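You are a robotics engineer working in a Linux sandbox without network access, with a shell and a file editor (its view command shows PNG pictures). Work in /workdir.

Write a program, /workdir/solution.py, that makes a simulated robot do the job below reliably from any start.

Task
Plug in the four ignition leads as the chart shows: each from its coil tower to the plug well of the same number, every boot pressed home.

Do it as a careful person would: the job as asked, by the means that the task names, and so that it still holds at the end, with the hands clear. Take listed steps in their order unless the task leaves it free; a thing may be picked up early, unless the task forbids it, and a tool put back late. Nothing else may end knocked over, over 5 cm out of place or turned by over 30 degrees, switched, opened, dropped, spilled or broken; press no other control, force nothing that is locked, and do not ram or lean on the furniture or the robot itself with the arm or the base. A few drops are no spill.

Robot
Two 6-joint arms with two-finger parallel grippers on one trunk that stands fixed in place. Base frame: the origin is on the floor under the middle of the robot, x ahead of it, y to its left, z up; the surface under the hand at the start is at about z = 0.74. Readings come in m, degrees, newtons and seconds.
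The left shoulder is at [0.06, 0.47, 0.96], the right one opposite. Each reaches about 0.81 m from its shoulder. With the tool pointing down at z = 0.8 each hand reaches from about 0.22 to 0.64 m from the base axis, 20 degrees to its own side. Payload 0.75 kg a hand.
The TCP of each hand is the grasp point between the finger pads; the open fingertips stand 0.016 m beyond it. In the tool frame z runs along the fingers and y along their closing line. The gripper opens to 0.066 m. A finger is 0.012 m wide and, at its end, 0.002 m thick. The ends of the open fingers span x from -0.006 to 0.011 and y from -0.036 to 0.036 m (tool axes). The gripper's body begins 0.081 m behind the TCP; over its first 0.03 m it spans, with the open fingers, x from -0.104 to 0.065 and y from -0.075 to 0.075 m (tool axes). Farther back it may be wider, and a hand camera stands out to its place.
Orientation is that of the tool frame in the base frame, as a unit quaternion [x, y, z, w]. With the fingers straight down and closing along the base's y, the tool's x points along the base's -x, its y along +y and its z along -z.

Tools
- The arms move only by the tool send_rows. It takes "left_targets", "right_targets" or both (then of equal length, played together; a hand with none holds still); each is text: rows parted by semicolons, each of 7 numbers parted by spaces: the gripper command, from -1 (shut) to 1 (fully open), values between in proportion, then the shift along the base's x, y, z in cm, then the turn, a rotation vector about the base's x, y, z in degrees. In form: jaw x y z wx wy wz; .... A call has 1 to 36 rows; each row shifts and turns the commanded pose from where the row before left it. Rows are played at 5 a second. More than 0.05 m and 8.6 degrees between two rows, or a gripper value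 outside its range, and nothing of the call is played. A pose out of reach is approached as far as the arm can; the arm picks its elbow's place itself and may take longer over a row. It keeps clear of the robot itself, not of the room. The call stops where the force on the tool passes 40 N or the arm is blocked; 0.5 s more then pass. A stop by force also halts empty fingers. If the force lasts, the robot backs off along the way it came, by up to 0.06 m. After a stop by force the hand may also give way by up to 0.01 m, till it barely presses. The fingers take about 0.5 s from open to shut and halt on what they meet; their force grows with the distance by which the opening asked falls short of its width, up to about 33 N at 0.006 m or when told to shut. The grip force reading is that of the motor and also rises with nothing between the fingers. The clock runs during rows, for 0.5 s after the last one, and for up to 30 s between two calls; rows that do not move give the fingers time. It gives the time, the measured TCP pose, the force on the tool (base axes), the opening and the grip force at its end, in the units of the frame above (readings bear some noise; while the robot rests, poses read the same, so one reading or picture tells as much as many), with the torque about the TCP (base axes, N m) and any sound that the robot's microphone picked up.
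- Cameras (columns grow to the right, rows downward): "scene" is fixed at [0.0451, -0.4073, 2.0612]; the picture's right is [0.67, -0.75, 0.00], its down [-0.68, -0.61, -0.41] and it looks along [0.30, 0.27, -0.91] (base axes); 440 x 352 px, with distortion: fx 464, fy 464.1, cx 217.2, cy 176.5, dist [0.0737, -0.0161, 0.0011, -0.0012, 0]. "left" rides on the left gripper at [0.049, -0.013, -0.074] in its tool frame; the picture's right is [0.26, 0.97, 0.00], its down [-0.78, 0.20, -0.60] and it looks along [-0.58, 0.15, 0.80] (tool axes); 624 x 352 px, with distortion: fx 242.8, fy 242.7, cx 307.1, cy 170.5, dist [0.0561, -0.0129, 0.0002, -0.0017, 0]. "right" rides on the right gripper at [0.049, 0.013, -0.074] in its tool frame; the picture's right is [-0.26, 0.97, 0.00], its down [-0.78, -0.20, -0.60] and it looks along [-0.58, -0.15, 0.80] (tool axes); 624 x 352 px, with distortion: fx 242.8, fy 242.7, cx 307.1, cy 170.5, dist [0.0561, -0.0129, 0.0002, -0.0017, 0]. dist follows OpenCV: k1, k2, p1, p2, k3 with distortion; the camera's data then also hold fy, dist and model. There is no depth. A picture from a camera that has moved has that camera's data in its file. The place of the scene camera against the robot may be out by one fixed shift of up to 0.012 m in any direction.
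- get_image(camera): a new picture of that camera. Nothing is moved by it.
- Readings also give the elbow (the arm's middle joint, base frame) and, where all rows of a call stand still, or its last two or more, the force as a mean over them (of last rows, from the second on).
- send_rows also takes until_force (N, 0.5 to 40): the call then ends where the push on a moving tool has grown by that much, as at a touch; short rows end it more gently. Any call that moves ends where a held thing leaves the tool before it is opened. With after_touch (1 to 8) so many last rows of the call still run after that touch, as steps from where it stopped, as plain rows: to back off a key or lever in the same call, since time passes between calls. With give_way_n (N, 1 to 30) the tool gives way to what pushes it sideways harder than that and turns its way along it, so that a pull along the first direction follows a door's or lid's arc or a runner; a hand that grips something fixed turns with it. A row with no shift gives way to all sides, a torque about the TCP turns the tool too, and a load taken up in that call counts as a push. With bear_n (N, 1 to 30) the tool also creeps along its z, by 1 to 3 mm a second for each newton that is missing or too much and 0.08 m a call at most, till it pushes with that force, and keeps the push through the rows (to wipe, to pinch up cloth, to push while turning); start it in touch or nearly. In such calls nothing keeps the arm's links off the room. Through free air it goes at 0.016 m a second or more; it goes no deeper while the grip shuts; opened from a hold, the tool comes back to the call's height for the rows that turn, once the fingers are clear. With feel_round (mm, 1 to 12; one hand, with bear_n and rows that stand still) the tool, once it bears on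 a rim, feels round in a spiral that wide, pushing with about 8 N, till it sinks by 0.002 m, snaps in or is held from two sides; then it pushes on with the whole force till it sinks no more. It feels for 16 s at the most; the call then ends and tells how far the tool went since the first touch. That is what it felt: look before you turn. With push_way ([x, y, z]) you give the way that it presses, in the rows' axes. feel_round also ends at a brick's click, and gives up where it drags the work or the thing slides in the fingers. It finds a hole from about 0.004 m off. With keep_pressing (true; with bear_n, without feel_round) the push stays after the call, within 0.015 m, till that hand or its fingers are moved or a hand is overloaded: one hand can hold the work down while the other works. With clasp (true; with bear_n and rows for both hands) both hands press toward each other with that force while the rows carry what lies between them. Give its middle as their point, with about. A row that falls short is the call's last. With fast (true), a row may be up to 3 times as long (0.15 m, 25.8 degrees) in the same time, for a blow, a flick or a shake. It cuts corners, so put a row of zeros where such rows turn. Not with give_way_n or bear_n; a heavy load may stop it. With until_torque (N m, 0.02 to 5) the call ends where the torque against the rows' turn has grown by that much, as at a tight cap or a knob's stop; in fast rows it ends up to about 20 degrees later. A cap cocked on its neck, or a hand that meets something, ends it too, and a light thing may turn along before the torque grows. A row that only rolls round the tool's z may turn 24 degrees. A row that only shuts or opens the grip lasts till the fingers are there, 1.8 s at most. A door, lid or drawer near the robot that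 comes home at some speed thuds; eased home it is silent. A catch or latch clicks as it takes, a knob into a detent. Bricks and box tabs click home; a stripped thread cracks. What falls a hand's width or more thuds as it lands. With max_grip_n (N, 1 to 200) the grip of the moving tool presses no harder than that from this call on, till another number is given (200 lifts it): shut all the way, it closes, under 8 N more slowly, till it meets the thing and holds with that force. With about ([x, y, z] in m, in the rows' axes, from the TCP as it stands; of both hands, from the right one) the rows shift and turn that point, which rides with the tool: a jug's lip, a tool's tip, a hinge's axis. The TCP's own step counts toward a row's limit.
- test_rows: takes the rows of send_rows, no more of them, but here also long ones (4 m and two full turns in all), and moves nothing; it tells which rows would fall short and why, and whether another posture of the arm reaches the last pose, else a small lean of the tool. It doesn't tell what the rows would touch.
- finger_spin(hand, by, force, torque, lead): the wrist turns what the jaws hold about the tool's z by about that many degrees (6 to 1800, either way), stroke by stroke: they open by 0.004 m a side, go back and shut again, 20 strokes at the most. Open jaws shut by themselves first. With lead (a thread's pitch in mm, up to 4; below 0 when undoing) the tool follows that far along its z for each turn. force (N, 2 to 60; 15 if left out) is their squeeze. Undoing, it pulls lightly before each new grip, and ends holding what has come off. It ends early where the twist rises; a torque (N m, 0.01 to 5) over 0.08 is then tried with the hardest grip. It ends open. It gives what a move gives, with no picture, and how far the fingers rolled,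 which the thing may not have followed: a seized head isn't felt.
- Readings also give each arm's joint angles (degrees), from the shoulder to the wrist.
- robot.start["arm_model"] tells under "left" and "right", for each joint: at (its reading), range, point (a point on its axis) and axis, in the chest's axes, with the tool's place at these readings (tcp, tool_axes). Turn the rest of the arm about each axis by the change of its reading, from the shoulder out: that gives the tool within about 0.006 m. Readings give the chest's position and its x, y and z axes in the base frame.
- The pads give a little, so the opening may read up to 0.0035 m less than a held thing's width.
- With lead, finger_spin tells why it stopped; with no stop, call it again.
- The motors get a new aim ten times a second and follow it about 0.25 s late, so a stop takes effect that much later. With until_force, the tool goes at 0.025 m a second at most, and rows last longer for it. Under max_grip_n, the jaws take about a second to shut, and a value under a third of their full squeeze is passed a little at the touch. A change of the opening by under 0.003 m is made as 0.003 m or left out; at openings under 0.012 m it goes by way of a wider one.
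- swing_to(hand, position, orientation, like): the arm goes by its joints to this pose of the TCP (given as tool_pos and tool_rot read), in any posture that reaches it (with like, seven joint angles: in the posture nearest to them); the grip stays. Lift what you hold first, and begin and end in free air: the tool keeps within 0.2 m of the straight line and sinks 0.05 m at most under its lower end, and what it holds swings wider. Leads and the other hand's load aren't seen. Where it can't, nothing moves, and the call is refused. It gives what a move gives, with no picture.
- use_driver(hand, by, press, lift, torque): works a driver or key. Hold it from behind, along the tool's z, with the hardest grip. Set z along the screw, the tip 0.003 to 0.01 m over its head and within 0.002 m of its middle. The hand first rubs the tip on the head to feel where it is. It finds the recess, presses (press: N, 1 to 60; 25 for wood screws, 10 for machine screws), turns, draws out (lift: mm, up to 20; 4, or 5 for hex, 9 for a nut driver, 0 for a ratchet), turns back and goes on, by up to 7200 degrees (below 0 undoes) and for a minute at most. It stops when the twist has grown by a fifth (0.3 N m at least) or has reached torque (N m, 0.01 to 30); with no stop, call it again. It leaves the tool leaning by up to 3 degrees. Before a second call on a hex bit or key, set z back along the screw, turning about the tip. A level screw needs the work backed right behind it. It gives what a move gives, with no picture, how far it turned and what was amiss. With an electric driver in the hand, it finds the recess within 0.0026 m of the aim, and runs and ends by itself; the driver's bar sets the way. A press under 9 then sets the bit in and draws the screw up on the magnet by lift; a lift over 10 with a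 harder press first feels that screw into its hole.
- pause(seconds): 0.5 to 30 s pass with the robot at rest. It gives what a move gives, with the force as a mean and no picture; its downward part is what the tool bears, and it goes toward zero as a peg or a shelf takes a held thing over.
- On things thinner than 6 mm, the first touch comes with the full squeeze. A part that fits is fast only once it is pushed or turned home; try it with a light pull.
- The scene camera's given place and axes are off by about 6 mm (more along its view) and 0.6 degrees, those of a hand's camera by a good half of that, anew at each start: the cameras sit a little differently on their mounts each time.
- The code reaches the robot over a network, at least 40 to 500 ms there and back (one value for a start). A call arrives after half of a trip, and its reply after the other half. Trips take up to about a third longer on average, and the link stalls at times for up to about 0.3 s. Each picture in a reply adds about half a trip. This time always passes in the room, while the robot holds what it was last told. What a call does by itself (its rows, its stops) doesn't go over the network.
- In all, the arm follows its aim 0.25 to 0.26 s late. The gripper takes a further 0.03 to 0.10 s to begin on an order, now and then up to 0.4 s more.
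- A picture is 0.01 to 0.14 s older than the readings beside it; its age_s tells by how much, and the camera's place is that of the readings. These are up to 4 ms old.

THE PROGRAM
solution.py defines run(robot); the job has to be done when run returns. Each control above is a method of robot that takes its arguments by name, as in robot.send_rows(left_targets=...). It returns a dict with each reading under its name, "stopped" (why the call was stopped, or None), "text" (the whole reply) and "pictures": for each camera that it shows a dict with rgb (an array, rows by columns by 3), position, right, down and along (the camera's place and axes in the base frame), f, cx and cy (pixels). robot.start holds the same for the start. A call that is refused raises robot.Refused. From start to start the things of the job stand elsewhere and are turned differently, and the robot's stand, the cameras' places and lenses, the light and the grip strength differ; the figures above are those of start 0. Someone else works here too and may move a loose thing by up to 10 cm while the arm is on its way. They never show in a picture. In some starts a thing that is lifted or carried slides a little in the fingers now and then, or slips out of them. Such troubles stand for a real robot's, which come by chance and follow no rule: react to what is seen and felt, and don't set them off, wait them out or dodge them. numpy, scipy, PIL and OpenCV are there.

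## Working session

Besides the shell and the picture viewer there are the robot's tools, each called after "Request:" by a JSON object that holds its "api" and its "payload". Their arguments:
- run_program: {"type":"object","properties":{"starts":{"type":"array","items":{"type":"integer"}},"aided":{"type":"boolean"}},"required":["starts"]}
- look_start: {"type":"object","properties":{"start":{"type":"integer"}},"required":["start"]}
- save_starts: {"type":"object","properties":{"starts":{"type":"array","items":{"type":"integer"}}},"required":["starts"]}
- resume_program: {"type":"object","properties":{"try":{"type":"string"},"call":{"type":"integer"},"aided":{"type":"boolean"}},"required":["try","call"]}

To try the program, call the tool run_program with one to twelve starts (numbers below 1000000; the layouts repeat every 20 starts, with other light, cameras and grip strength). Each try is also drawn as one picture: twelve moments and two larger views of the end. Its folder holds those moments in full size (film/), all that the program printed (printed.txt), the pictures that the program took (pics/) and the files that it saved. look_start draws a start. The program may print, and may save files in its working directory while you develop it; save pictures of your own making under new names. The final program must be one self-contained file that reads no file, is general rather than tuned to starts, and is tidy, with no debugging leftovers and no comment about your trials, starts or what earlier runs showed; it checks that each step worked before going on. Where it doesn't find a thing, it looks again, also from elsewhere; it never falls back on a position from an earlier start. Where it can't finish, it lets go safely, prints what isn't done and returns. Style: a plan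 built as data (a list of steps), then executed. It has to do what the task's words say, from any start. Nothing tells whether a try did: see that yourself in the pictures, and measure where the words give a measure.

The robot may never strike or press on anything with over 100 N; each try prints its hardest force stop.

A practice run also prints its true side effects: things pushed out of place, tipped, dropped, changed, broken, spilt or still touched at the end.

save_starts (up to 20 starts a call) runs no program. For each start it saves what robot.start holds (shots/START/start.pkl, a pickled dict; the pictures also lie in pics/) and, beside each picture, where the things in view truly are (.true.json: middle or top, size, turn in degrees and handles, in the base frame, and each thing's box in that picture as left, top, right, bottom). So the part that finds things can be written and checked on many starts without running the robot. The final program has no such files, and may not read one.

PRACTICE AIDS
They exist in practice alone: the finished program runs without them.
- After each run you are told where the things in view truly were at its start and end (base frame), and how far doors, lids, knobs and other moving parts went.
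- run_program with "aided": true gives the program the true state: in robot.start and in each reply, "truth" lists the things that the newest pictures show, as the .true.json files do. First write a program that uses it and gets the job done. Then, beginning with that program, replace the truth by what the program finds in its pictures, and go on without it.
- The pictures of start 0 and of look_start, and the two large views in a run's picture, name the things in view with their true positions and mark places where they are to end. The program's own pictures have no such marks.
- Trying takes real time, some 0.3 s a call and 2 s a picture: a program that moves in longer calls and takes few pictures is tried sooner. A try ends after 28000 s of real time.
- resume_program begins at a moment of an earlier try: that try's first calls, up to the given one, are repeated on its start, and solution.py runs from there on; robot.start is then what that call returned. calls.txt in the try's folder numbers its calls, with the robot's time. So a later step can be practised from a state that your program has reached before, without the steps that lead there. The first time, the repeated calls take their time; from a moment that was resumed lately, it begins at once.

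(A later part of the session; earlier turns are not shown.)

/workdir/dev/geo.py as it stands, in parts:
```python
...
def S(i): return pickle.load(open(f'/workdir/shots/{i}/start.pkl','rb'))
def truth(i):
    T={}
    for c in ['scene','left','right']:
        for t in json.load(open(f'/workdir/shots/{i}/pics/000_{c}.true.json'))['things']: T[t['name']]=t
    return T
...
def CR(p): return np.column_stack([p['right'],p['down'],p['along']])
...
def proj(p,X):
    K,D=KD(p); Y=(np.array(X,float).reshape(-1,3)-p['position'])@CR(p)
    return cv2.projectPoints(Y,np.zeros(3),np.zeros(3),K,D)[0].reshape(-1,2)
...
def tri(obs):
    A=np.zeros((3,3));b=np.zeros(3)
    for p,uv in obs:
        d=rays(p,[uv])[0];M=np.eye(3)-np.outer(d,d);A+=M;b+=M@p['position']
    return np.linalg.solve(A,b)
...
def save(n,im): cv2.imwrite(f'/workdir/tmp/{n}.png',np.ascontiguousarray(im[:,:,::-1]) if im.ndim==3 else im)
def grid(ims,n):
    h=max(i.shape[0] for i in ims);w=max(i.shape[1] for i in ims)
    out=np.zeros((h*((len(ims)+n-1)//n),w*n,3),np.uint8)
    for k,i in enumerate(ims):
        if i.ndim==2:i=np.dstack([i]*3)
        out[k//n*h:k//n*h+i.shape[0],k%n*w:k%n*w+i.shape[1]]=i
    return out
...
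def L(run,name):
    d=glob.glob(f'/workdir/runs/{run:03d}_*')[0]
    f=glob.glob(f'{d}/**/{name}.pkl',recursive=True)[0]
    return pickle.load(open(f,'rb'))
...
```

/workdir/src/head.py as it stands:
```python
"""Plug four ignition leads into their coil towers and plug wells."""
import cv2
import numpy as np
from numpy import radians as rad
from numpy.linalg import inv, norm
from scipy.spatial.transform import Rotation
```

View /workdir/tmp/a.png

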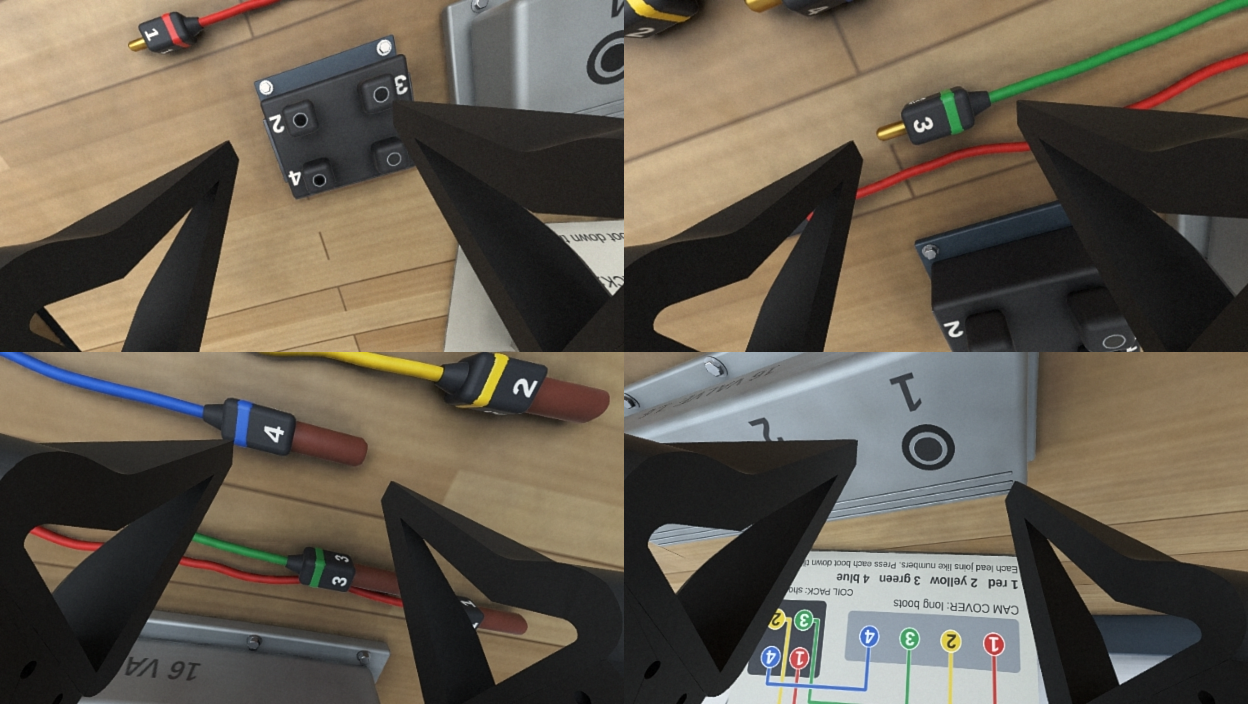

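View /workdir/tmp/b.png

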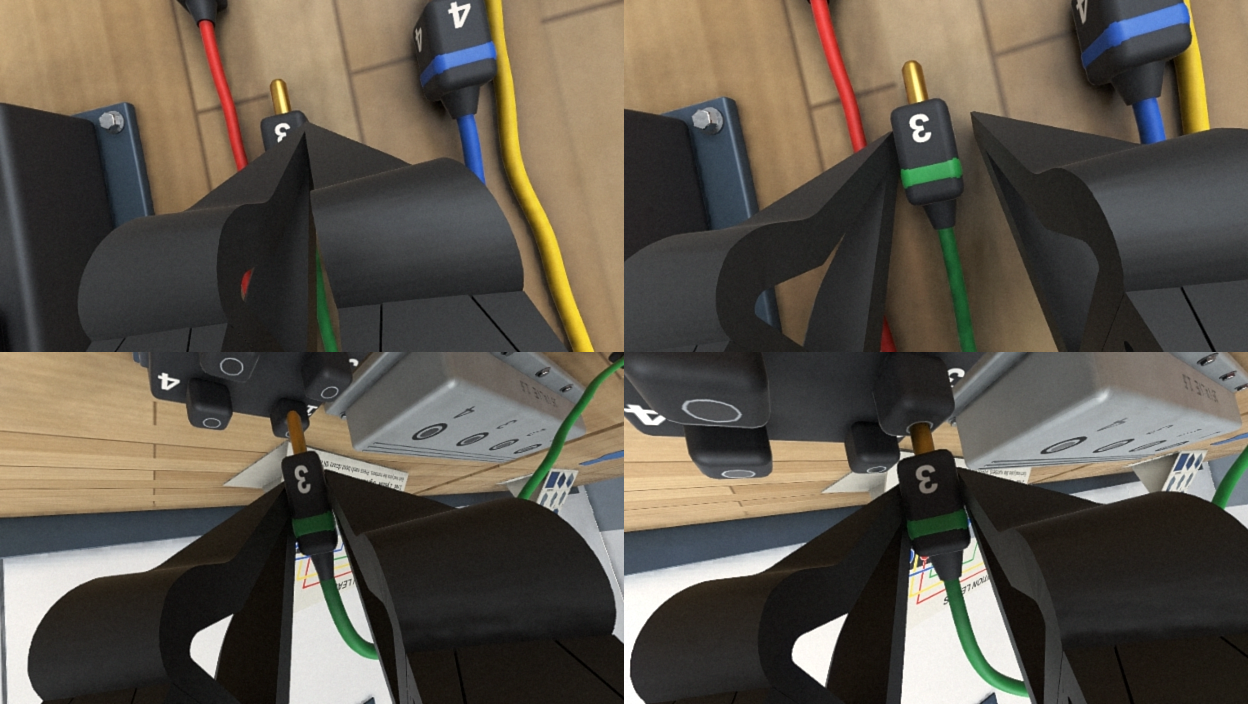

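```bash
cd /workdir/dev; cat t1.py; python t1.py; python -c "
from geo import *
p=L(6,'p6_right')
print({k:v for k,v in p.items() if k not in('rgb','truth')})
s=S(3); print({k:v for k,v in s.items() if k not in('pictures','text','arm_model')}); print({k:v for k,v in s['pictures']['left'].items() if k!='rgb'})
"; cat ba.py | head -60
```

```text
from geo import *
exec(open('../src/head.py').read()+open('../src/a_geometry.py').read())
for h in ['left','right']:
    s=S(0);A=Arm(s['arm_model'][h],pose(s['chest position'],np.array(s['chest axes']).T))
    print(A.points,A.axes,A.zero,A.wrist_in_tool)
    for n in ([f'r{i}_right' for i in range(0,9,2)] if h=='right' else [f'l{i}_left' for i in range(0,7,2)]):
        st=L(4,n)['state'];T=pose(st[h+'_tool_pos'],Rot.from_quat(st[h+'_tool_rot']).as_matrix())
        print(np.degrees(A.inverse(T)).round(1),st[h+'_joint angles'],np.abs(A.forward(A.inverse(T))-T).max(),np.degrees(tool_angles(T)))
[[0.0599 0.4701 0.9119]
 [0.0599 0.4701 0.96  ]
 [0.1195 0.4701 1.26  ]
 [0.1194 0.4701 1.4599]
 [0.1193 0.4701 1.56  ]
 [0.1193 0.4701 1.6648]] [[ 0.      0.     -1.    ]
 [ 0.      1.      0.    ]
 [ 0.      1.      0.    ]
 [ 0.0002 -0.     -1.    ]
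 [ 0.0001  1.     -0.    ]
 [-0.     -0.     -1.    ]] [ 0.     -1.3748 -0.1963] [-0.     -0.     -0.1998]
[40.7 25.2 61.4  0.8 93.6 20.4] [40.6, 25.2, 0.0, 61.4, 0.8, 93.7, 20.4] 6.994654742895588e-05 [-20.2789  -0.4633  -0.6651]
[36.1 50.6 41.8 -1.7 78.5 16. ] [36.1, 50.5, 0.0, 41.9, -1.8, 78.4, 16.0] 5.6080091652805156e-05 [-20.302    9.3674  -0.8892]
[30.4 69.  13.1  2.4 94.4  4.4] [30.4, 68.3, 0.0, 14.5, 2.4, 93.8, 4.4] 2.2861557734607518e-05 [-26.2292   3.3236  -2.6409]
[ 51.1  26.7 102.1  -3.8  61.  -42.3] [51.1, 26.8, 0.0, 102.1, -3.8, 61.1, -42.4] 0.00012672725041575073 [-95.0939  -9.3111  -4.4031]
[[ 0.0599 -0.4699  0.912 ]
 [ 0.0599 -0.4699  0.96  ]
 [ 0.1194 -0.4699  1.26  ]
 [ 0.1194 -0.4699  1.4601]
 [ 0.1194 -0.4699  1.5601]
 [ 0.1194 -0.4699  1.6649]] [[ 0.      0.      1.    ]
 [-0.      1.      0.    ]
 [-0.      1.      0.    ]
 [-0.0001 -0.      1.    ]
 [-0.0001  1.     -0.    ]
 [-0.0001  0.      1.    ]] [ 0.     -1.375  -0.1959] [-0.0001 -0.     -0.1998]
[20.4 17.3 74.4  1.7 92.9 20.7] [20.4, 17.3, 0.0, 74.4, 1.8, 92.9, 20.8] 1.9915295860428728e-05 [-0.3435 -4.8148 -0.0144]
[ 13.8  58.5  26.3   2.7 104.9  14. ] [13.8, 58.7, 0.0, 25.9, 2.6, 105.2, 14.0] 7.864765783849315e-06 [ 0.2084 -9.9837  0.2483]
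[ 26.1  34.4  76.1 -21.6  66.   83.9] [26.1, 34.4, 0.0, 76.1, -21.7, 66.0, 83.9] 5.799726517097259e-05 [-49.6582  20.3634  -0.1026]
[25.3 31.1 74.5 -0.3 64.4  5.1] [25.3, 31.1, 0.0, 74.4, -0.3, 64.4, 5.0] 3.6696842241612515e-06 [20.2855 10.1338  0.6356]
[ 13.4  19.2 118.8  16.3  41.7  90.9] [13.5, 19.2, 0.0, 118.8, 16.3, 41.6, 90.9] 9.25393461707058e-05 [-89.5782 -10.7961  -1.0181]
{'position': array([ 0.4457, -0.362 ,  0.8973]), 'right': array([-0.62  ,  0.7644,  0.1767]), 'down': array([ 0.209 , -0.0561,  0.9763]), 'along': array([ 0.7562,  0.6423, -0.125 ]), 'f': 242.8, 'cx': 307.1, 'cy': 170.5, 'fy': 242.7, 'dist': array([ 0.0561, -0.0129,  0.0002, -0.0017,  0.    ]), 'model': 'radial', 'age_s': 0.037, 'state': {'stopped': None, 't': 18.1, 'left_tool_pos': [0.3503, 0.1984, 0.9976], 'left_tool_rot': [0.256, 0.966, -0.004, -0.012], 'left_contact_force': [6.3, -5.8, 2.0], 'left_ft_torque': [0.16, 0.08, 0.03], 'left_gripper_width': 0.066, 'left_grasp_force': 0.2, 'left_joint angles': [42.6, 8.9, 0.0, 90.6, 1.1, 81.5, 12.6], 'left_elbow': [0.1379, 0.3991, 1.2469], 'right_tool_pos': [0.5114, -0.3039, 0.8822], 'right_tool_rot': [-0.385, 0.833, 0.162, 0.363], 'right_contact_force': [-4.8, -1.1, 1.5], 'right_ft_torque': [0.04, 0.02, 0.23], 'right_gripper_width': 0.0129, 'right_grasp_force': 33.1, 'right_joint angles': [9.0, 17.2, 0.0, 117.2, 78.5, 28.4, -107.4], 'right_elbow': [0.204, -0.447, 1.229], "right joints allow a turn about the tool's z of": [280.0, -70.0], 'chest position': [-0.0001, 0.0001, 0.96], 'chest axes': [[1.0, 0.0, 0.0], [0.0, 1.0, 0.0], [0.0, 0.0, 1.0]], 'truth': [{'name': 'red ignition lead', 'centre': [0.449, -0.093, 0.744], 'corners': [[0.447, 0.207, 0.75], [0.45, -0.393, 0.75], [0.45, -0.393, 0.75], [0.447, 0.207, 0.75]], 'top_z': 0.75}, {'name': 'red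 long boot', 'centre': [0.447, 0.248, 0.75], 'size': [0.021, 0.021, 0.086], 'yaw': -91.0, 'tilt': 90, 'foot_top_z': [0.74, 0.761]}, {'name': 'red short boot', 'centre': [0.45, -0.422, 0.75], 'size': [0.021, 0.021, 0.063], 'yaw': 96.0, 'tilt': 90, 'foot_top_z': [0.74, 0.761]}, {'name': 'yellow ignition lead', 'centre': [0.317, -0.123, 0.744], 'corners': [[0.306, 0.157, 0.751], [0.329, -0.403, 0.75], [0.329, -0.403, 0.75], [0.306, 0.157, 0.751]], 'top_z': 0.751}, {'name': 'yellow long boot', 'centre': [0.304, 0.197, 0.75], 'size': [0.021, 0.021, 0.086], 'yaw': -84.0, 'tilt': 90, 'foot_top_z': [0.74, 0.761]}, {'name': 'yellow short boot', 'centre': [0.33, -0.432, 0.75], 'size': [0.021, 0.021, 0.063], 'yaw': -134.0, 'tilt': 90, 'foot_top_z': [0.74, 0.761]}, {'name': 'green ignition lead', 'centre': [0.497, -0.167, 0.878], 'corners': [[0.453, -0.005, 0.781], [0.517, -0.32, 0.906], [0.517, -0.32, 0.906], [0.453, -0.005, 0.781]], 'top_z': 0.947}, {'name': 'green long boot', 'centre': [0.447, 0.032, 0.764], 'size': [0.021, 0.021, 0.086], 'yaw': -42.0, 'tilt': 65, 'foot_top_z': [0.734, 0.794]}, {'name': 'green short boot', 'centre': [0.515, -0.322, 0.876], 'size': [0.021, 0.021, 0.063], 'yaw': -138.0, 'tilt': 6, 'foot_top_z': [0.844, 0.909]}, {'name': 'blue ignition lead', 'centre': [0.349, -0.139, 0.745], 'corners': [[0.349, 0.046, 0.75], [0.347, -0.324, 0.75], [0.347, -0.324, 0.75], [0.349, 0.046, 0.75]], 'top_z': 0.75}, {'name': 'blue long boot', 'centre': [0.35, 0.087, 0.75], 'size': [0.021, 0.021, 0.086], 'yaw': -93.0, 'tilt': 90, 'foot_top_z': [0.74, 0.761]}, {'name': 'blue short boot', 'centre': [0.347, -0.353, 0.75], 'size': [0.021, 0.021, 0.063], 'yaw': 83.0, 'tilt': 90, 'foot_top_z': [0.74, 0.761]}]}}
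{'stopped': None, 't': 0.0, 'left_tool_pos': [0.3105, 0.1677, 1.0547], 'left_tool_rot': [0.002, 1.0, 0.006, -0.006], 'left_contact_force': [0.2, 0.8, 0.5], 'left_ft_torque': [-0.05, -0.01, -0.04], 'left_gripper_width': 0.066, 'left_grasp_force': 0.0, 'left_joint angles': [50.3, 7.1, 0.0, 82.1, 0.2, 91.8, 50.0], 'left_elbow': [0.1211, 0.3959, 1.25], 'right_tool_pos': [0.3434, -0.0754, 0.9741], 'right_tool_rot': [-0.004, 1.0, -0.006, -0.004], 'right_contact_force': [0.6, 0.2, 0.3], 'right_ft_torque': [-0.03, 0.02, 0.01], 'right_gripper_width': 0.066, 'right_grasp_force': 0.1, 'right_joint angles': [54.3, 27.1, 0.0, 67.8, 0.1, 85.9, 53.9], 'right_elbow': [0.1711, -0.316, 1.2], 'chest position': [0.0, -0.0001, 0.9602], 'chest axes': [[1.0, 0.0, 0.0], [0.0, 1.0, 0.0], [0.0, 0.0, 1.0]]}
{'position': array([0.2629, 0.1547, 1.1287]), 'right': array([-0.254 ,  0.9671,  0.0169]), 'down': array([0.7847, 0.1958, 0.5881]), 'along': array([ 0.5654,  0.1626, -0.8087]), 'f': 242.8, 'cx': 307.1, 'cy': 170.5, 'fy': 242.7, 'dist': array([ 0.0561, -0.0129,  0.0002, -0.0017,  0.    ]), 'model': 'radial', 'age_s': 0.021}
from geo import *
from scipy.optimize import least_squares
from scipy.ndimage import map_coordinates as mc
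O={'r0':dict(T2=(298,132),T3=(342,117),T4=(310,162),T1=(349,149),W4=(460,95),W3=(538,71),rp=(186,81),rc=(231,67),gp=(244,31),gc=(293,15)),
'r1':dict(T2=(185,109),T3=(240,118),T4=(188,146),W4=(351,149)),
'r2':dict(T2=(245,15),T4=(273,98),T1=(358,73)),
'r3':dict(T2=(269,32),T4=(301,108),T1=(391,74)),
'r4':dict(T2=(258,105),T4=(325,121),T1=(374,39)),
'r5':dict(T4=(311,62),T1=(364,96),T3=(427,53)),
'r6':dict(T2=(130,44),T3=(232,45),T4=(164,113),T1=(245,111),W4=(430,71),W3=(533,66)),
'r7':dict(W4=(283,75)),
'l0':dict(W1=(311,147),W2=(252,152),Gt=(343,29),Gc=(275,37),Rt=(428,33),Rc=(357,42)),
'l1':dict(W1=(396,116),W2=(323,149),W3=(270,174),W4=(229,193)),
'l2':dict(W1=(348,66),W2=(222,77)),
'l3':dict(W1=(306,42),W2=(269,123),W3=(252,161),W4=(242,183)),
'l4':dict(W1=(282,53)),
's_r':dict(W4=(375.3,164.7),T3=(288,181),T1=(297,200),T2=(255.5,190),T4=(266,209),rp=(167,150.5),rc=(202,139),gp=(211.5,117),gc=(249,105),bp=(165,76.5),bc=(207,62),yp=(105,83),yc=(146,67)),
's_l':dict(W1=(313,208.3),W2=(267.3,200.3),W3=(218.3,192),Gt=(362,142),Gc=(315,130.5),Bt=(346,88.5),Bc=(290,75.5),Yt=(430,74.5),Yc=(372,63),Rc=(367,151),gc=(42,63)),
'c1':dict(T2=(300,120),T3=(381,94),T4=(319,180),T1=(394,158.5),rp=(128,47),rc=(200,21)),
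}
P={k:L(4,k+('_right' if k[0]=='r' else '_left')) for k in O if k[0] in 'rl'}
P['s_r']=S(0)['pictures']['right'];P['s_l']=S(0)['pictures']['left'];P['c1']=L(3,'coil_top_right')
T=truth(0);B={}
for c in ['red','yellow','green','blue']:
    a=np.array(T[c+' long boot']['centre'])+[0,0,.0005];b=np.array(T[c+' short boot']['centre'])+[0,0,.0005];e=np.array(T[c+' ignition lead']['corners'])
    da=a-e[0];da[2]=0;da/=np.linalg.norm(da);db=b-e[1];db[2]=0;db/=np.linalg.norm(db)
    B[c[0].upper()+'t']=a+da*.043;B[c[0].upper()+'c']=a-da*.043;B[c[0]+'p']=b+db*.0315;B[c[0]+'c']=b-db*.0315
def pts(s):
    D=dict(B)
    for k in range(4): D[f'W{k+1}']=s[:3]-[0,k*s[3],0]
    c=s[:3]+s[4:7]
    for n,(a,b) in dict(T1=(1,1),T4=(1,-1),T3=(-1,1),T2=(-1,-1)).items(): D[n]=c+[a*s[7]/2,b*s[8]/2,0]
    return D
def cam(p,v):
    R=Rot.from_rotvec(v[3:]).as_matrix()@CR(p);q=dict(p);q.update(position=p['position']+v[:3],right=R[:,0],down=R[:,1],along=R[:,2]);return q
keys=list(O)
def res(x):
    D=pts(x[:9]);r=[]
    for i,k in enumerate(keys):
        v=x[12+6*i:18+6*i];q=cam(P[k],v)
        r+=list((proj(q,[D[n] for n in O[k]])-list(O[k].values())).ravel()/.7)
        r+=list(v[:3]/.012)+list(v[3:]/.07)
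    return np.array(r)
x=np.r_[.57,.145,.8,.09,0,-.46,.01,.05,.06,.0045,.017,.012,np.zeros(6*len(keys))]
x=least_squares(res,x,loss='soft_l1',x_scale=.01).x;print(x[:9],np.abs(res(x)).mean())
x[9:12]=[.0047,.0165,.0115]
ang=np.linspace(0,2*np.pi,40,endpoint=False);E=np.column_stack([np.cos(ang),np.sin(ang),0*ang])
for it in range(4):
    D=pts(x[:9]);M=[]
    for i,k in enumerate(keys):
        q=cam(P[k],x[12+6*i:18+6*i]);g=P[k]['rgb'].astype(float).mean(2)
        for n in O[k]:
            for j,pol in ({'T':[(9,0)],'W':[(10,1),(11,-1)]}.get(n[0],[]) if n[1].isdigit() else []):
                a=proj(q,D[n]+E*x[j]);t=proj(q,D[n]+(E+np.cross([0,0,1],E)*.01)*x[j])-a;t/=np.linalg.norm(t,axis=1)[:,None]
                N=np.column_stack([t[:,1],-t[:,0]]);N*=np.sign(((a-proj(q,D[n]))*N).sum(1))[:,None]
                s=np.arange(-2.5,2.51,.1);U=a[:,None]+N[:,None]*s[None,:,None]
                f=lambda o:mc(g,[U[...,1]+o*N[:,1:2],U[...,0]+o*N[:,:1]],order=3,mode='nearest')
                v=2*f(0)-f(1.3)-f(-1.3) if pol==0 else pol*(f(.7)-f(-.7))
                b=v.argmax(1);ok=(v.max(1)>8)&(b>0)&(b<len(s)-1)
                M.append((i,n,j,E[ok],U[np.arange(40),b][ok],N[ok]))
```

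```bash
cd /workdir/dev; cat > m1.py <<'E'
from geo import *
p=L(6,'p2_right');st=p['state'];T=np.eye(4);T[:3,:3]=Rot.from_quat(st['right_tool_rot']).as_matrix();T[:3,3]=st['right_tool_pos']
q=dict(p);R=T[:3,:3].T@CR(p);q.update(position=T[:3,:3].T@(p['position']-T[:3,3]),right=R[:,0],down=R[:,1],along=R[:,2]);print(q['position'],R)
def t(obs):
    o=[]
    for s,h,uv in obs:
        c=dict(q);c['position']=q['position']-[0,s*h,0]
        if s<0:
            m=np.array([1,-1,1]);c.update(position=c['position']*m,right=q['right']*m,down=q['down']*m,along=q['along']*m)
        o.append((c,uv))
    X=tri(o);print(X,[ (proj(c,X)[0]-uv).round(1) for c,uv in o])
t([(1,.033,(394,101)),(1,.01625,(347,111)),(1,0,(305,122)),(-1,.033,(230,141)),(-1,.01625,(267,131))])
t([(1,.033,(395,122)),(-1,.033,(238,160))])
t([(1,.033,(545,114)),(1,.01625,(470,138)),(-1,.033,(62,214)),(-1,.01625,(150,205))])
t([(1,.01625,(560,129)),(1,0,(460,157)),(-1,0,(150,214)),(-1,.01625,(50,228))])
t([(1,0,(524,290)),(-1,0,(78,340))])
t([(1,.033,(535,352)),(1,.01625,(450,330))])
# finger tips over starts
ims=[]
for i in range(20):
    s=S(i)
    for h in ['right']:
        p=s['pictures'][h];T=Rot.from_quat(s[h+'_tool_rot']).as_matrix()
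        X=[s[h+'_tool_pos']+T@[.0,y,.016] for y in(-.033,.033)];uv=proj(p,X)
        im=p['rgb'].copy()
        for u in uv: cv2.circle(im,tuple(int(round(a)) for a in u),2,(255,0,0),-1)
        ims.append(im[80:180,200:430]); 
        if i<6: print(p['f'],p['cx'],p['cy'],p['dist'],T.T@(p['position']-s[h+'_tool_pos']))
save('a',grid(ims,4))
E
python m1.py
```

```text
[ 0.049   0.0121 -0.0741] [[-0.255  -0.7765 -0.5762]
 [ 0.9669 -0.2053 -0.1513]
 [-0.0007 -0.5958  0.8032]]
[0.007  0.001  0.0181] [array([-5. ,  0.4]), array([-1. ,  1.2]), array([ 1.8, -0.2]), array([-1.8, -0.3]), array([-2. ,  0.9])]
[-0.0071  0.0048  0.0256] [array([0.2, 1. ]), array([-0.2, -0.8])]
[ 0.0215  0.016  -0.0349] [array([20. , -1.7]), array([-15.6,  -1.9]), array([11.7,  3.5]), array([-8.5, -2. ])]
[ 0.023   0.0284 -0.0409] [array([ 8.8, -1.5]), array([-12.4,  -4.8]), array([-13. ,   2.2]), array([12.8,  3.6])]
[ 0.0196  0.027  -0.0606] [array([-2.2, -3.9]), array([-1.1,  3.3])]
[-0.0246  0.0112 -0.0511] [array([ -2.7, -14.5]), array([ 0.8, 13.3])]
242.8 307.1 170.5 [ 0.0561 -0.0129  0.0002 -0.0017  0.    ] [ 0.0487  0.0126 -0.0738]
242.8 307.1 170.5 [ 0.0561 -0.0129  0.0002 -0.0017  0.    ] [ 0.049   0.0126 -0.0744]
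242.8 307.1 170.5 [ 0.0561 -0.0129  0.0002 -0.0017  0.    ] [ 0.049   0.0122 -0.0743]
242.8 307.1 170.5 [ 0.0561 -0.0129  0.0002 -0.0017  0.    ] [ 0.0488  0.0124 -0.0745]
242.8 307.1 170.5 [ 0.0561 -0.0129  0.0002 -0.0017  0.    ] [ 0.049   0.0124 -0.0743]
242.8 307.1 170.5 [ 0.0561 -0.0129  0.0002 -0.0017  0.    ] [ 0.0488  0.0125 -0.0742]
```

View /workdir/tmp/a.png

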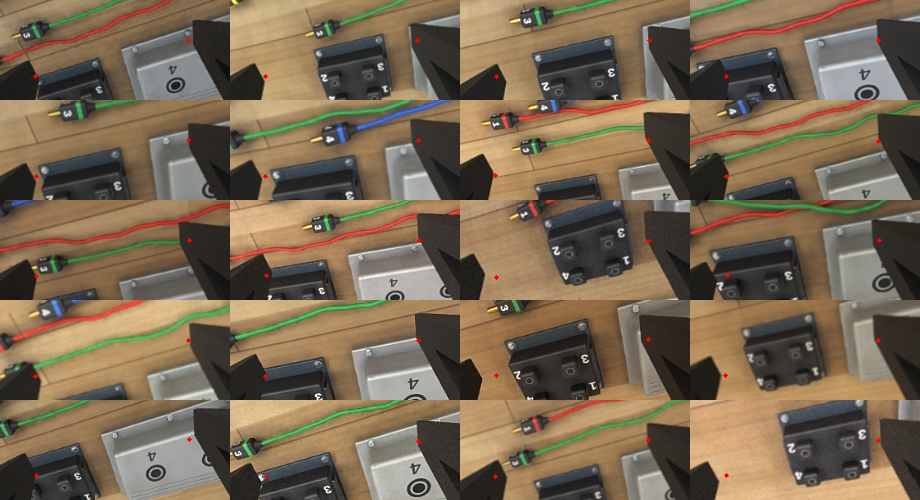

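```bash
cd /workdir; ls runs/006_start0 runs/006_start0/pics | head -50; cat runs/006_start0/calls.txt | head -8; cat runs/006_start0/pics/*right.json | head -30; df -h /workdir | tail -1; cd dev; python -c "
from geo import *
for i in range(20):
    T=truth(i); s=S(i)
    print(i,[ (k.split()[0][0]+k.split()[1][0],T[k]['centre'][:2]) for k in T if 'boot' in k], [T[k]['centre'] for k in T if 'chart' in k])
"
```

```text
runs/006_start0:
calls.txt
film
film.png
p1_right.pkl
p2_right.pkl
p3_right.pkl
p4_right.pkl
p5_right.pkl
p5_scene.pkl
p6_right.pkl
p7_left.pkl
p7_right.pkl
pics
printed.txt
solution.py

runs/006_start0/pics:
000_left.json
000_left.png
000_right.json
000_right.png
000_scene.json
000_scene.png
005_right.json
005_right.png
011_right.json
011_right.png
014_right.json
014_right.png
016_right.json
016_right.png
020_right.json
020_right.png
021_scene.json
021_scene.png
023_right.json
023_right.png
025_right.json
025_right.png
027_left.json
027_left.png
1 1.4 s send_rows
2 4.6 s send_rows
3 5.5 s send_rows
4 5.6 s get_image
5 6.5 s send_rows
6 7.3 s send_rows
7 8.2 s send_rows
8 9.0 s send_rows
{"position": [0.3119, -0.1987, 1.1257], "right": [0.253, 0.9674, -0.0136], "down": [0.7824, -0.1964, 0.5911], "along": [0.5691, -0.1601, -0.8065], "f": 242.8, "cx": 307.1, "cy": 170.5, "fy": 242.7, "dist": [0.0561, -0.0129, 0.0002, -0.0017, 0], "model": "radial", "age_s": 0.029}{"position": [0.4232, -0.3106, 0.8728], "right": [-0.9832, 0.1488, -0.1058], "down": [0.1584, 0.9834, -0.0892], "along": [0.0907, -0.1044, -0.9904], "f": 242.8, "cx": 307.1, "cy": 170.5, "fy": 242.7, "dist": [0.0561, -0.0129, 0.0002, -0.0017, 0], "model": "radial", "age_s": 0.042}{"position": [0.4215, -0.3102, 0.8533], "right": [-0.9791, 0.1554, -0.1311], "down": [0.1685, 0.9812, -0.0943], "along":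 [0.1139, -0.1144, -0.9869], "f": 242.8, "cx": 307.1, "cy": 170.5, "fy": 242.7, "dist": [0.0561, -0.0129, 0.0002, -0.0017, 0], "model": "radial", "age_s": 0.045}{"position": [0.4261, -0.3109, 0.8533], "right": [-0.9812, 0.1381, -0.1352], "down": [0.1512, 0.9841, -0.0928], "along": [0.1201, -0.1115, -0.9865], "f": 242.8, "cx": 307.1, "cy": 170.5, "fy": 242.7, "dist": [0.0561, -0.0129, 0.0002, -0.0017, 0], "model": "radial", "age_s": 0.045}{"position": [0.4217, -0.3117, 0.936], "right": [-0.9862, 0.1378, -0.092], "down": [0.1474, 0.9832, -0.1079], "along": [0.0756, -0.1199, -0.9899], "f": 242.8, "cx": 307.1, "cy": 170.5, "fy": 242.7, "dist": [0.0561, -0.0129, 0.0002, -0.0017, 0], "model": "radial", "age_s": 0.044}{"position": [0.4162, -0.3812, 0.9183], "right": [-0.7891, 0.5762, 0.2131], "down": [0.254, -0.0099, 0.9672], "along": [0.5594, 0.8173, -0.1386], "f": 242.8, "cx": 307.1, "cy": 170.5, "fy": 242.7, "dist": [0.0561, -0.0129, 0.0002, -0.0017, 0], "model": "radial", "age_s": 0.047}{"position": [0.4457, -0.362, 0.8973], "right": [-0.62, 0.7644, 0.1767], "down": [0.209, -0.0561, 0.9763], "along": [0.7562, 0.6423, -0.125], "f": 242.8, "cx": 307.1, "cy": 170.5, "fy": 242.7, "dist": [0.0561, -0.0129, 0.0002, -0.0017, 0], "model": "radial", "age_s": 0.037}{"position": [0.4679, -0.3434, 0.8715], "right": [-0.6183, 0.7656, 0.1778], "down": [0.2103, -0.057, 0.976], "along": [0.7574, 0.6408, -0.1258], "f": 242.8, "cx": 307.1, "cy": 170.5, "fy": 242.7, "dist": [0.0561, -0.0129, 0.0002, -0.0017, 0], "model": "radial", "age_s": 0.036}/dev/vda        252G  1.5G   80G   2% /
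0 [('rl', [0.447, 0.248]), ('rs', [0.45, -0.422]), ('yl', [0.304, 0.197]), ('ys', [0.33, -0.432]), ('gl', [0.43, 0.145]), ('gs', [0.42, -0.325]), ('bl', [0.35, 0.087]), ('bs', [0.347, -0.353])] []
1 [('rl', [0.413, 0.357]), ('rs', [0.398, -0.313]), ('yl', [0.303, 0.159]), ('ys', [0.383, -0.465]), ('gl', [0.431, 0.132]), ('gs', [0.468, -0.337]), ('bl', [0.349, 0.123]), ('bs', [0.336, -0.317])] []
2 [('rl', [0.439, 0.238]), ('rs', [0.382, -0.43]), ('yl', [0.306, 0.21]), ('ys', [0.321, -0.421]), ('gl', [0.466, 0.122]), ('gs', [0.447, -0.348]), ('bl', [0.367, 0.144]), ('bs', [0.356, -0.296])] []
3 [('rl', [0.403, 0.389]), ('rs', [0.425, -0.281]), ('yl', [0.266, 0.233]), ('ys', [0.306, -0.396]), ('gl', [0.379, 0.2]), ('gs', [0.381, -0.27]), ('bl', [0.314, 0.212]), ('bs', [0.301, -0.229])] []
4 [('rl', [0.395, 0.217]), ('rs', [0.388, -0.453]), ('yl', [0.296, 0.252]), ('ys', [0.307, -0.378]), ('gl', [0.463, 0.178]), ('gs', [0.435, -0.291]), ('bl', [0.342, 0.166]), ('bs', [0.362, -0.274])] [[0.754, 0.045, 0.873]]
5 [('rl', [0.319, 0.417]), ('rs', [0.334, -0.253]), ('yl', [0.278, 0.401]), ('ys', [0.259, -0.23]), ('gl', [0.395, 0.212]), ('gs', [0.396, -0.258]), ('bl', [0.372, 0.327]), ('bs', [0.415, -0.11])] []
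6 [('rl', [0.419, 0.445]), ('rs', [0.361, -0.223]), ('yl', [0.345, 0.464]), ('ys', [0.3, -0.165]), ('gl', [0.436, 0.277]), ('gs', [0.416, -0.193]), ('bl', [0.361, 0.3]), ('bs', [0.352, -0.14])] []
7 [('rl', [0.447, 0.353]), ('rs', [0.39, -0.315]), ('yl', [0.306, 0.366]), ('ys', [0.313, -0.264]), ('gl', [0.451, 0.206]), ('gs', [0.432, -0.264]), ('bl', [0.349, 0.261]), ('bs', [0.366, -0.18])] []
8 [('rl', [0.463, 0.379]), ('rs', [0.395, -0.288]), ('yl', [0.305, 0.305]), ('ys', [0.317, -0.325]), ('gl', [0.471, 0.274]), ('gs', [0.439, -0.195]), ('bl', [0.351, 0.204]), ('bs', [0.345, -0.236])] []
9 [('rl', [0.412, 0.333]), ('rs', [0.415, -0.338]), ('yl', [0.269, 0.23]), ('ys', [0.277, -0.401]), ('gl', [0.372, 0.341]), ('gs', [0.383, -0.129]), ('bl', [0.309, 0.258]), ('bs', [0.322, -0.182])] []
10 [('rl', [0.381, 0.279]), ('rs', [0.481, -0.38]), ('yl', [0.295, 0.274]), ('ys', [0.306, -0.357]), ('gl', [0.455, 0.211]), ('gs', [0.436, -0.259]), ('bl', [0.353, 0.127]), ('bs', [0.347, -0.313])] []
11 [('rl', [0.384, 0.258]), ('rs', [0.423, -0.406]), ('yl', [0.263, 0.162]), ('ys', [0.264, -0.468]), ('gl', [0.427, 0.098]), ('gs', [0.37, -0.363]), ('bl', [0.303, 0.115]), ('bs', [0.319, -0.325])] [[0.754, -0.18, 0.873]]
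12 [('rl', [0.384, 0.376]), ('rs', [0.379, -0.294]), ('yl', [0.319, 0.302]), ('ys', [0.302, -0.328]), ('gl', [0.436, 0.18]), ('gs', [0.428, -0.29]), ('bl', [0.357, 0.246]), ('bs', [0.357, -0.195])] []
13 [('rl', [0.419, 0.314]), ('rs', [0.361, -0.354]), ('yl', [0.321, 0.334]), ('ys', [0.298, -0.296]), ('gl', [0.425, 0.146]), ('gs', [0.448, -0.324]), ('bl', [0.365, 0.199]), ('bs', [0.356, -0.241])] []
14 [('rl', [0.398, 0.3]), ('rs', [0.36, -0.369]), ('yl', [0.263, 0.265]), ('ys', [0.299, -0.364]), ('gl', [0.409, 0.187]), ('gs', [0.403, -0.284]), ('bl', [0.32, 0.203]), ('bs', [0.321, -0.237])] []
15 [('rl', [0.317, 0.204]), ('rs', [0.342, -0.466]), ('yl', [0.275, 0.263]), ('ys', [0.262, -0.368]), ('gl', [0.398, 0.066]), ('gs', [0.389, -0.405]), ('bl', [0.297, 0.094]), ('bs', [0.309, -0.346])] []
16 [('rl', [0.38, 0.372]), ('rs', [0.348, -0.298]), ('yl', [0.309, 0.38]), ('ys', [0.264, -0.249]), ('gl', [0.402, 0.174]), ('gs', [0.39, -0.296]), ('bl', [0.309, 0.196]), ('bs', [0.307, -0.245])] []
17 [('rl', [0.319, 0.35]), ('rs', [0.325, -0.317]), ('yl', [0.258, 0.313]), ('ys', [0.278, -0.318]), ('gl', [0.403, 0.213]), ('gs', [0.407, -0.257]), ('bl', [0.284, 0.221]), ('bs', [0.292, -0.214])] [[0.726, 0.104, 0.873]]
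18 [('rl', [0.376, 0.34]), ('rs', [0.397, -0.33]), ('yl', [0.293, 0.199]), ('ys', [0.294, -0.432]), ('gl', [0.423, 0.097]), ('gs', [0.448, -0.373]), ('bl', [0.336, 0.165]), ('bs', [0.349, -0.275])] []
19 [('rl', [0.385, 0.188]), ('rs', [0.375, -0.48]), ('yl', [0.283, 0.218]), ('ys', [0.265, -0.412]), ('gl', [0.407, 0.084]), ('gs', [0.412, -0.386]), ('bl', [0.321, 0.162]), ('bs', [0.323, -0.279])] []
```

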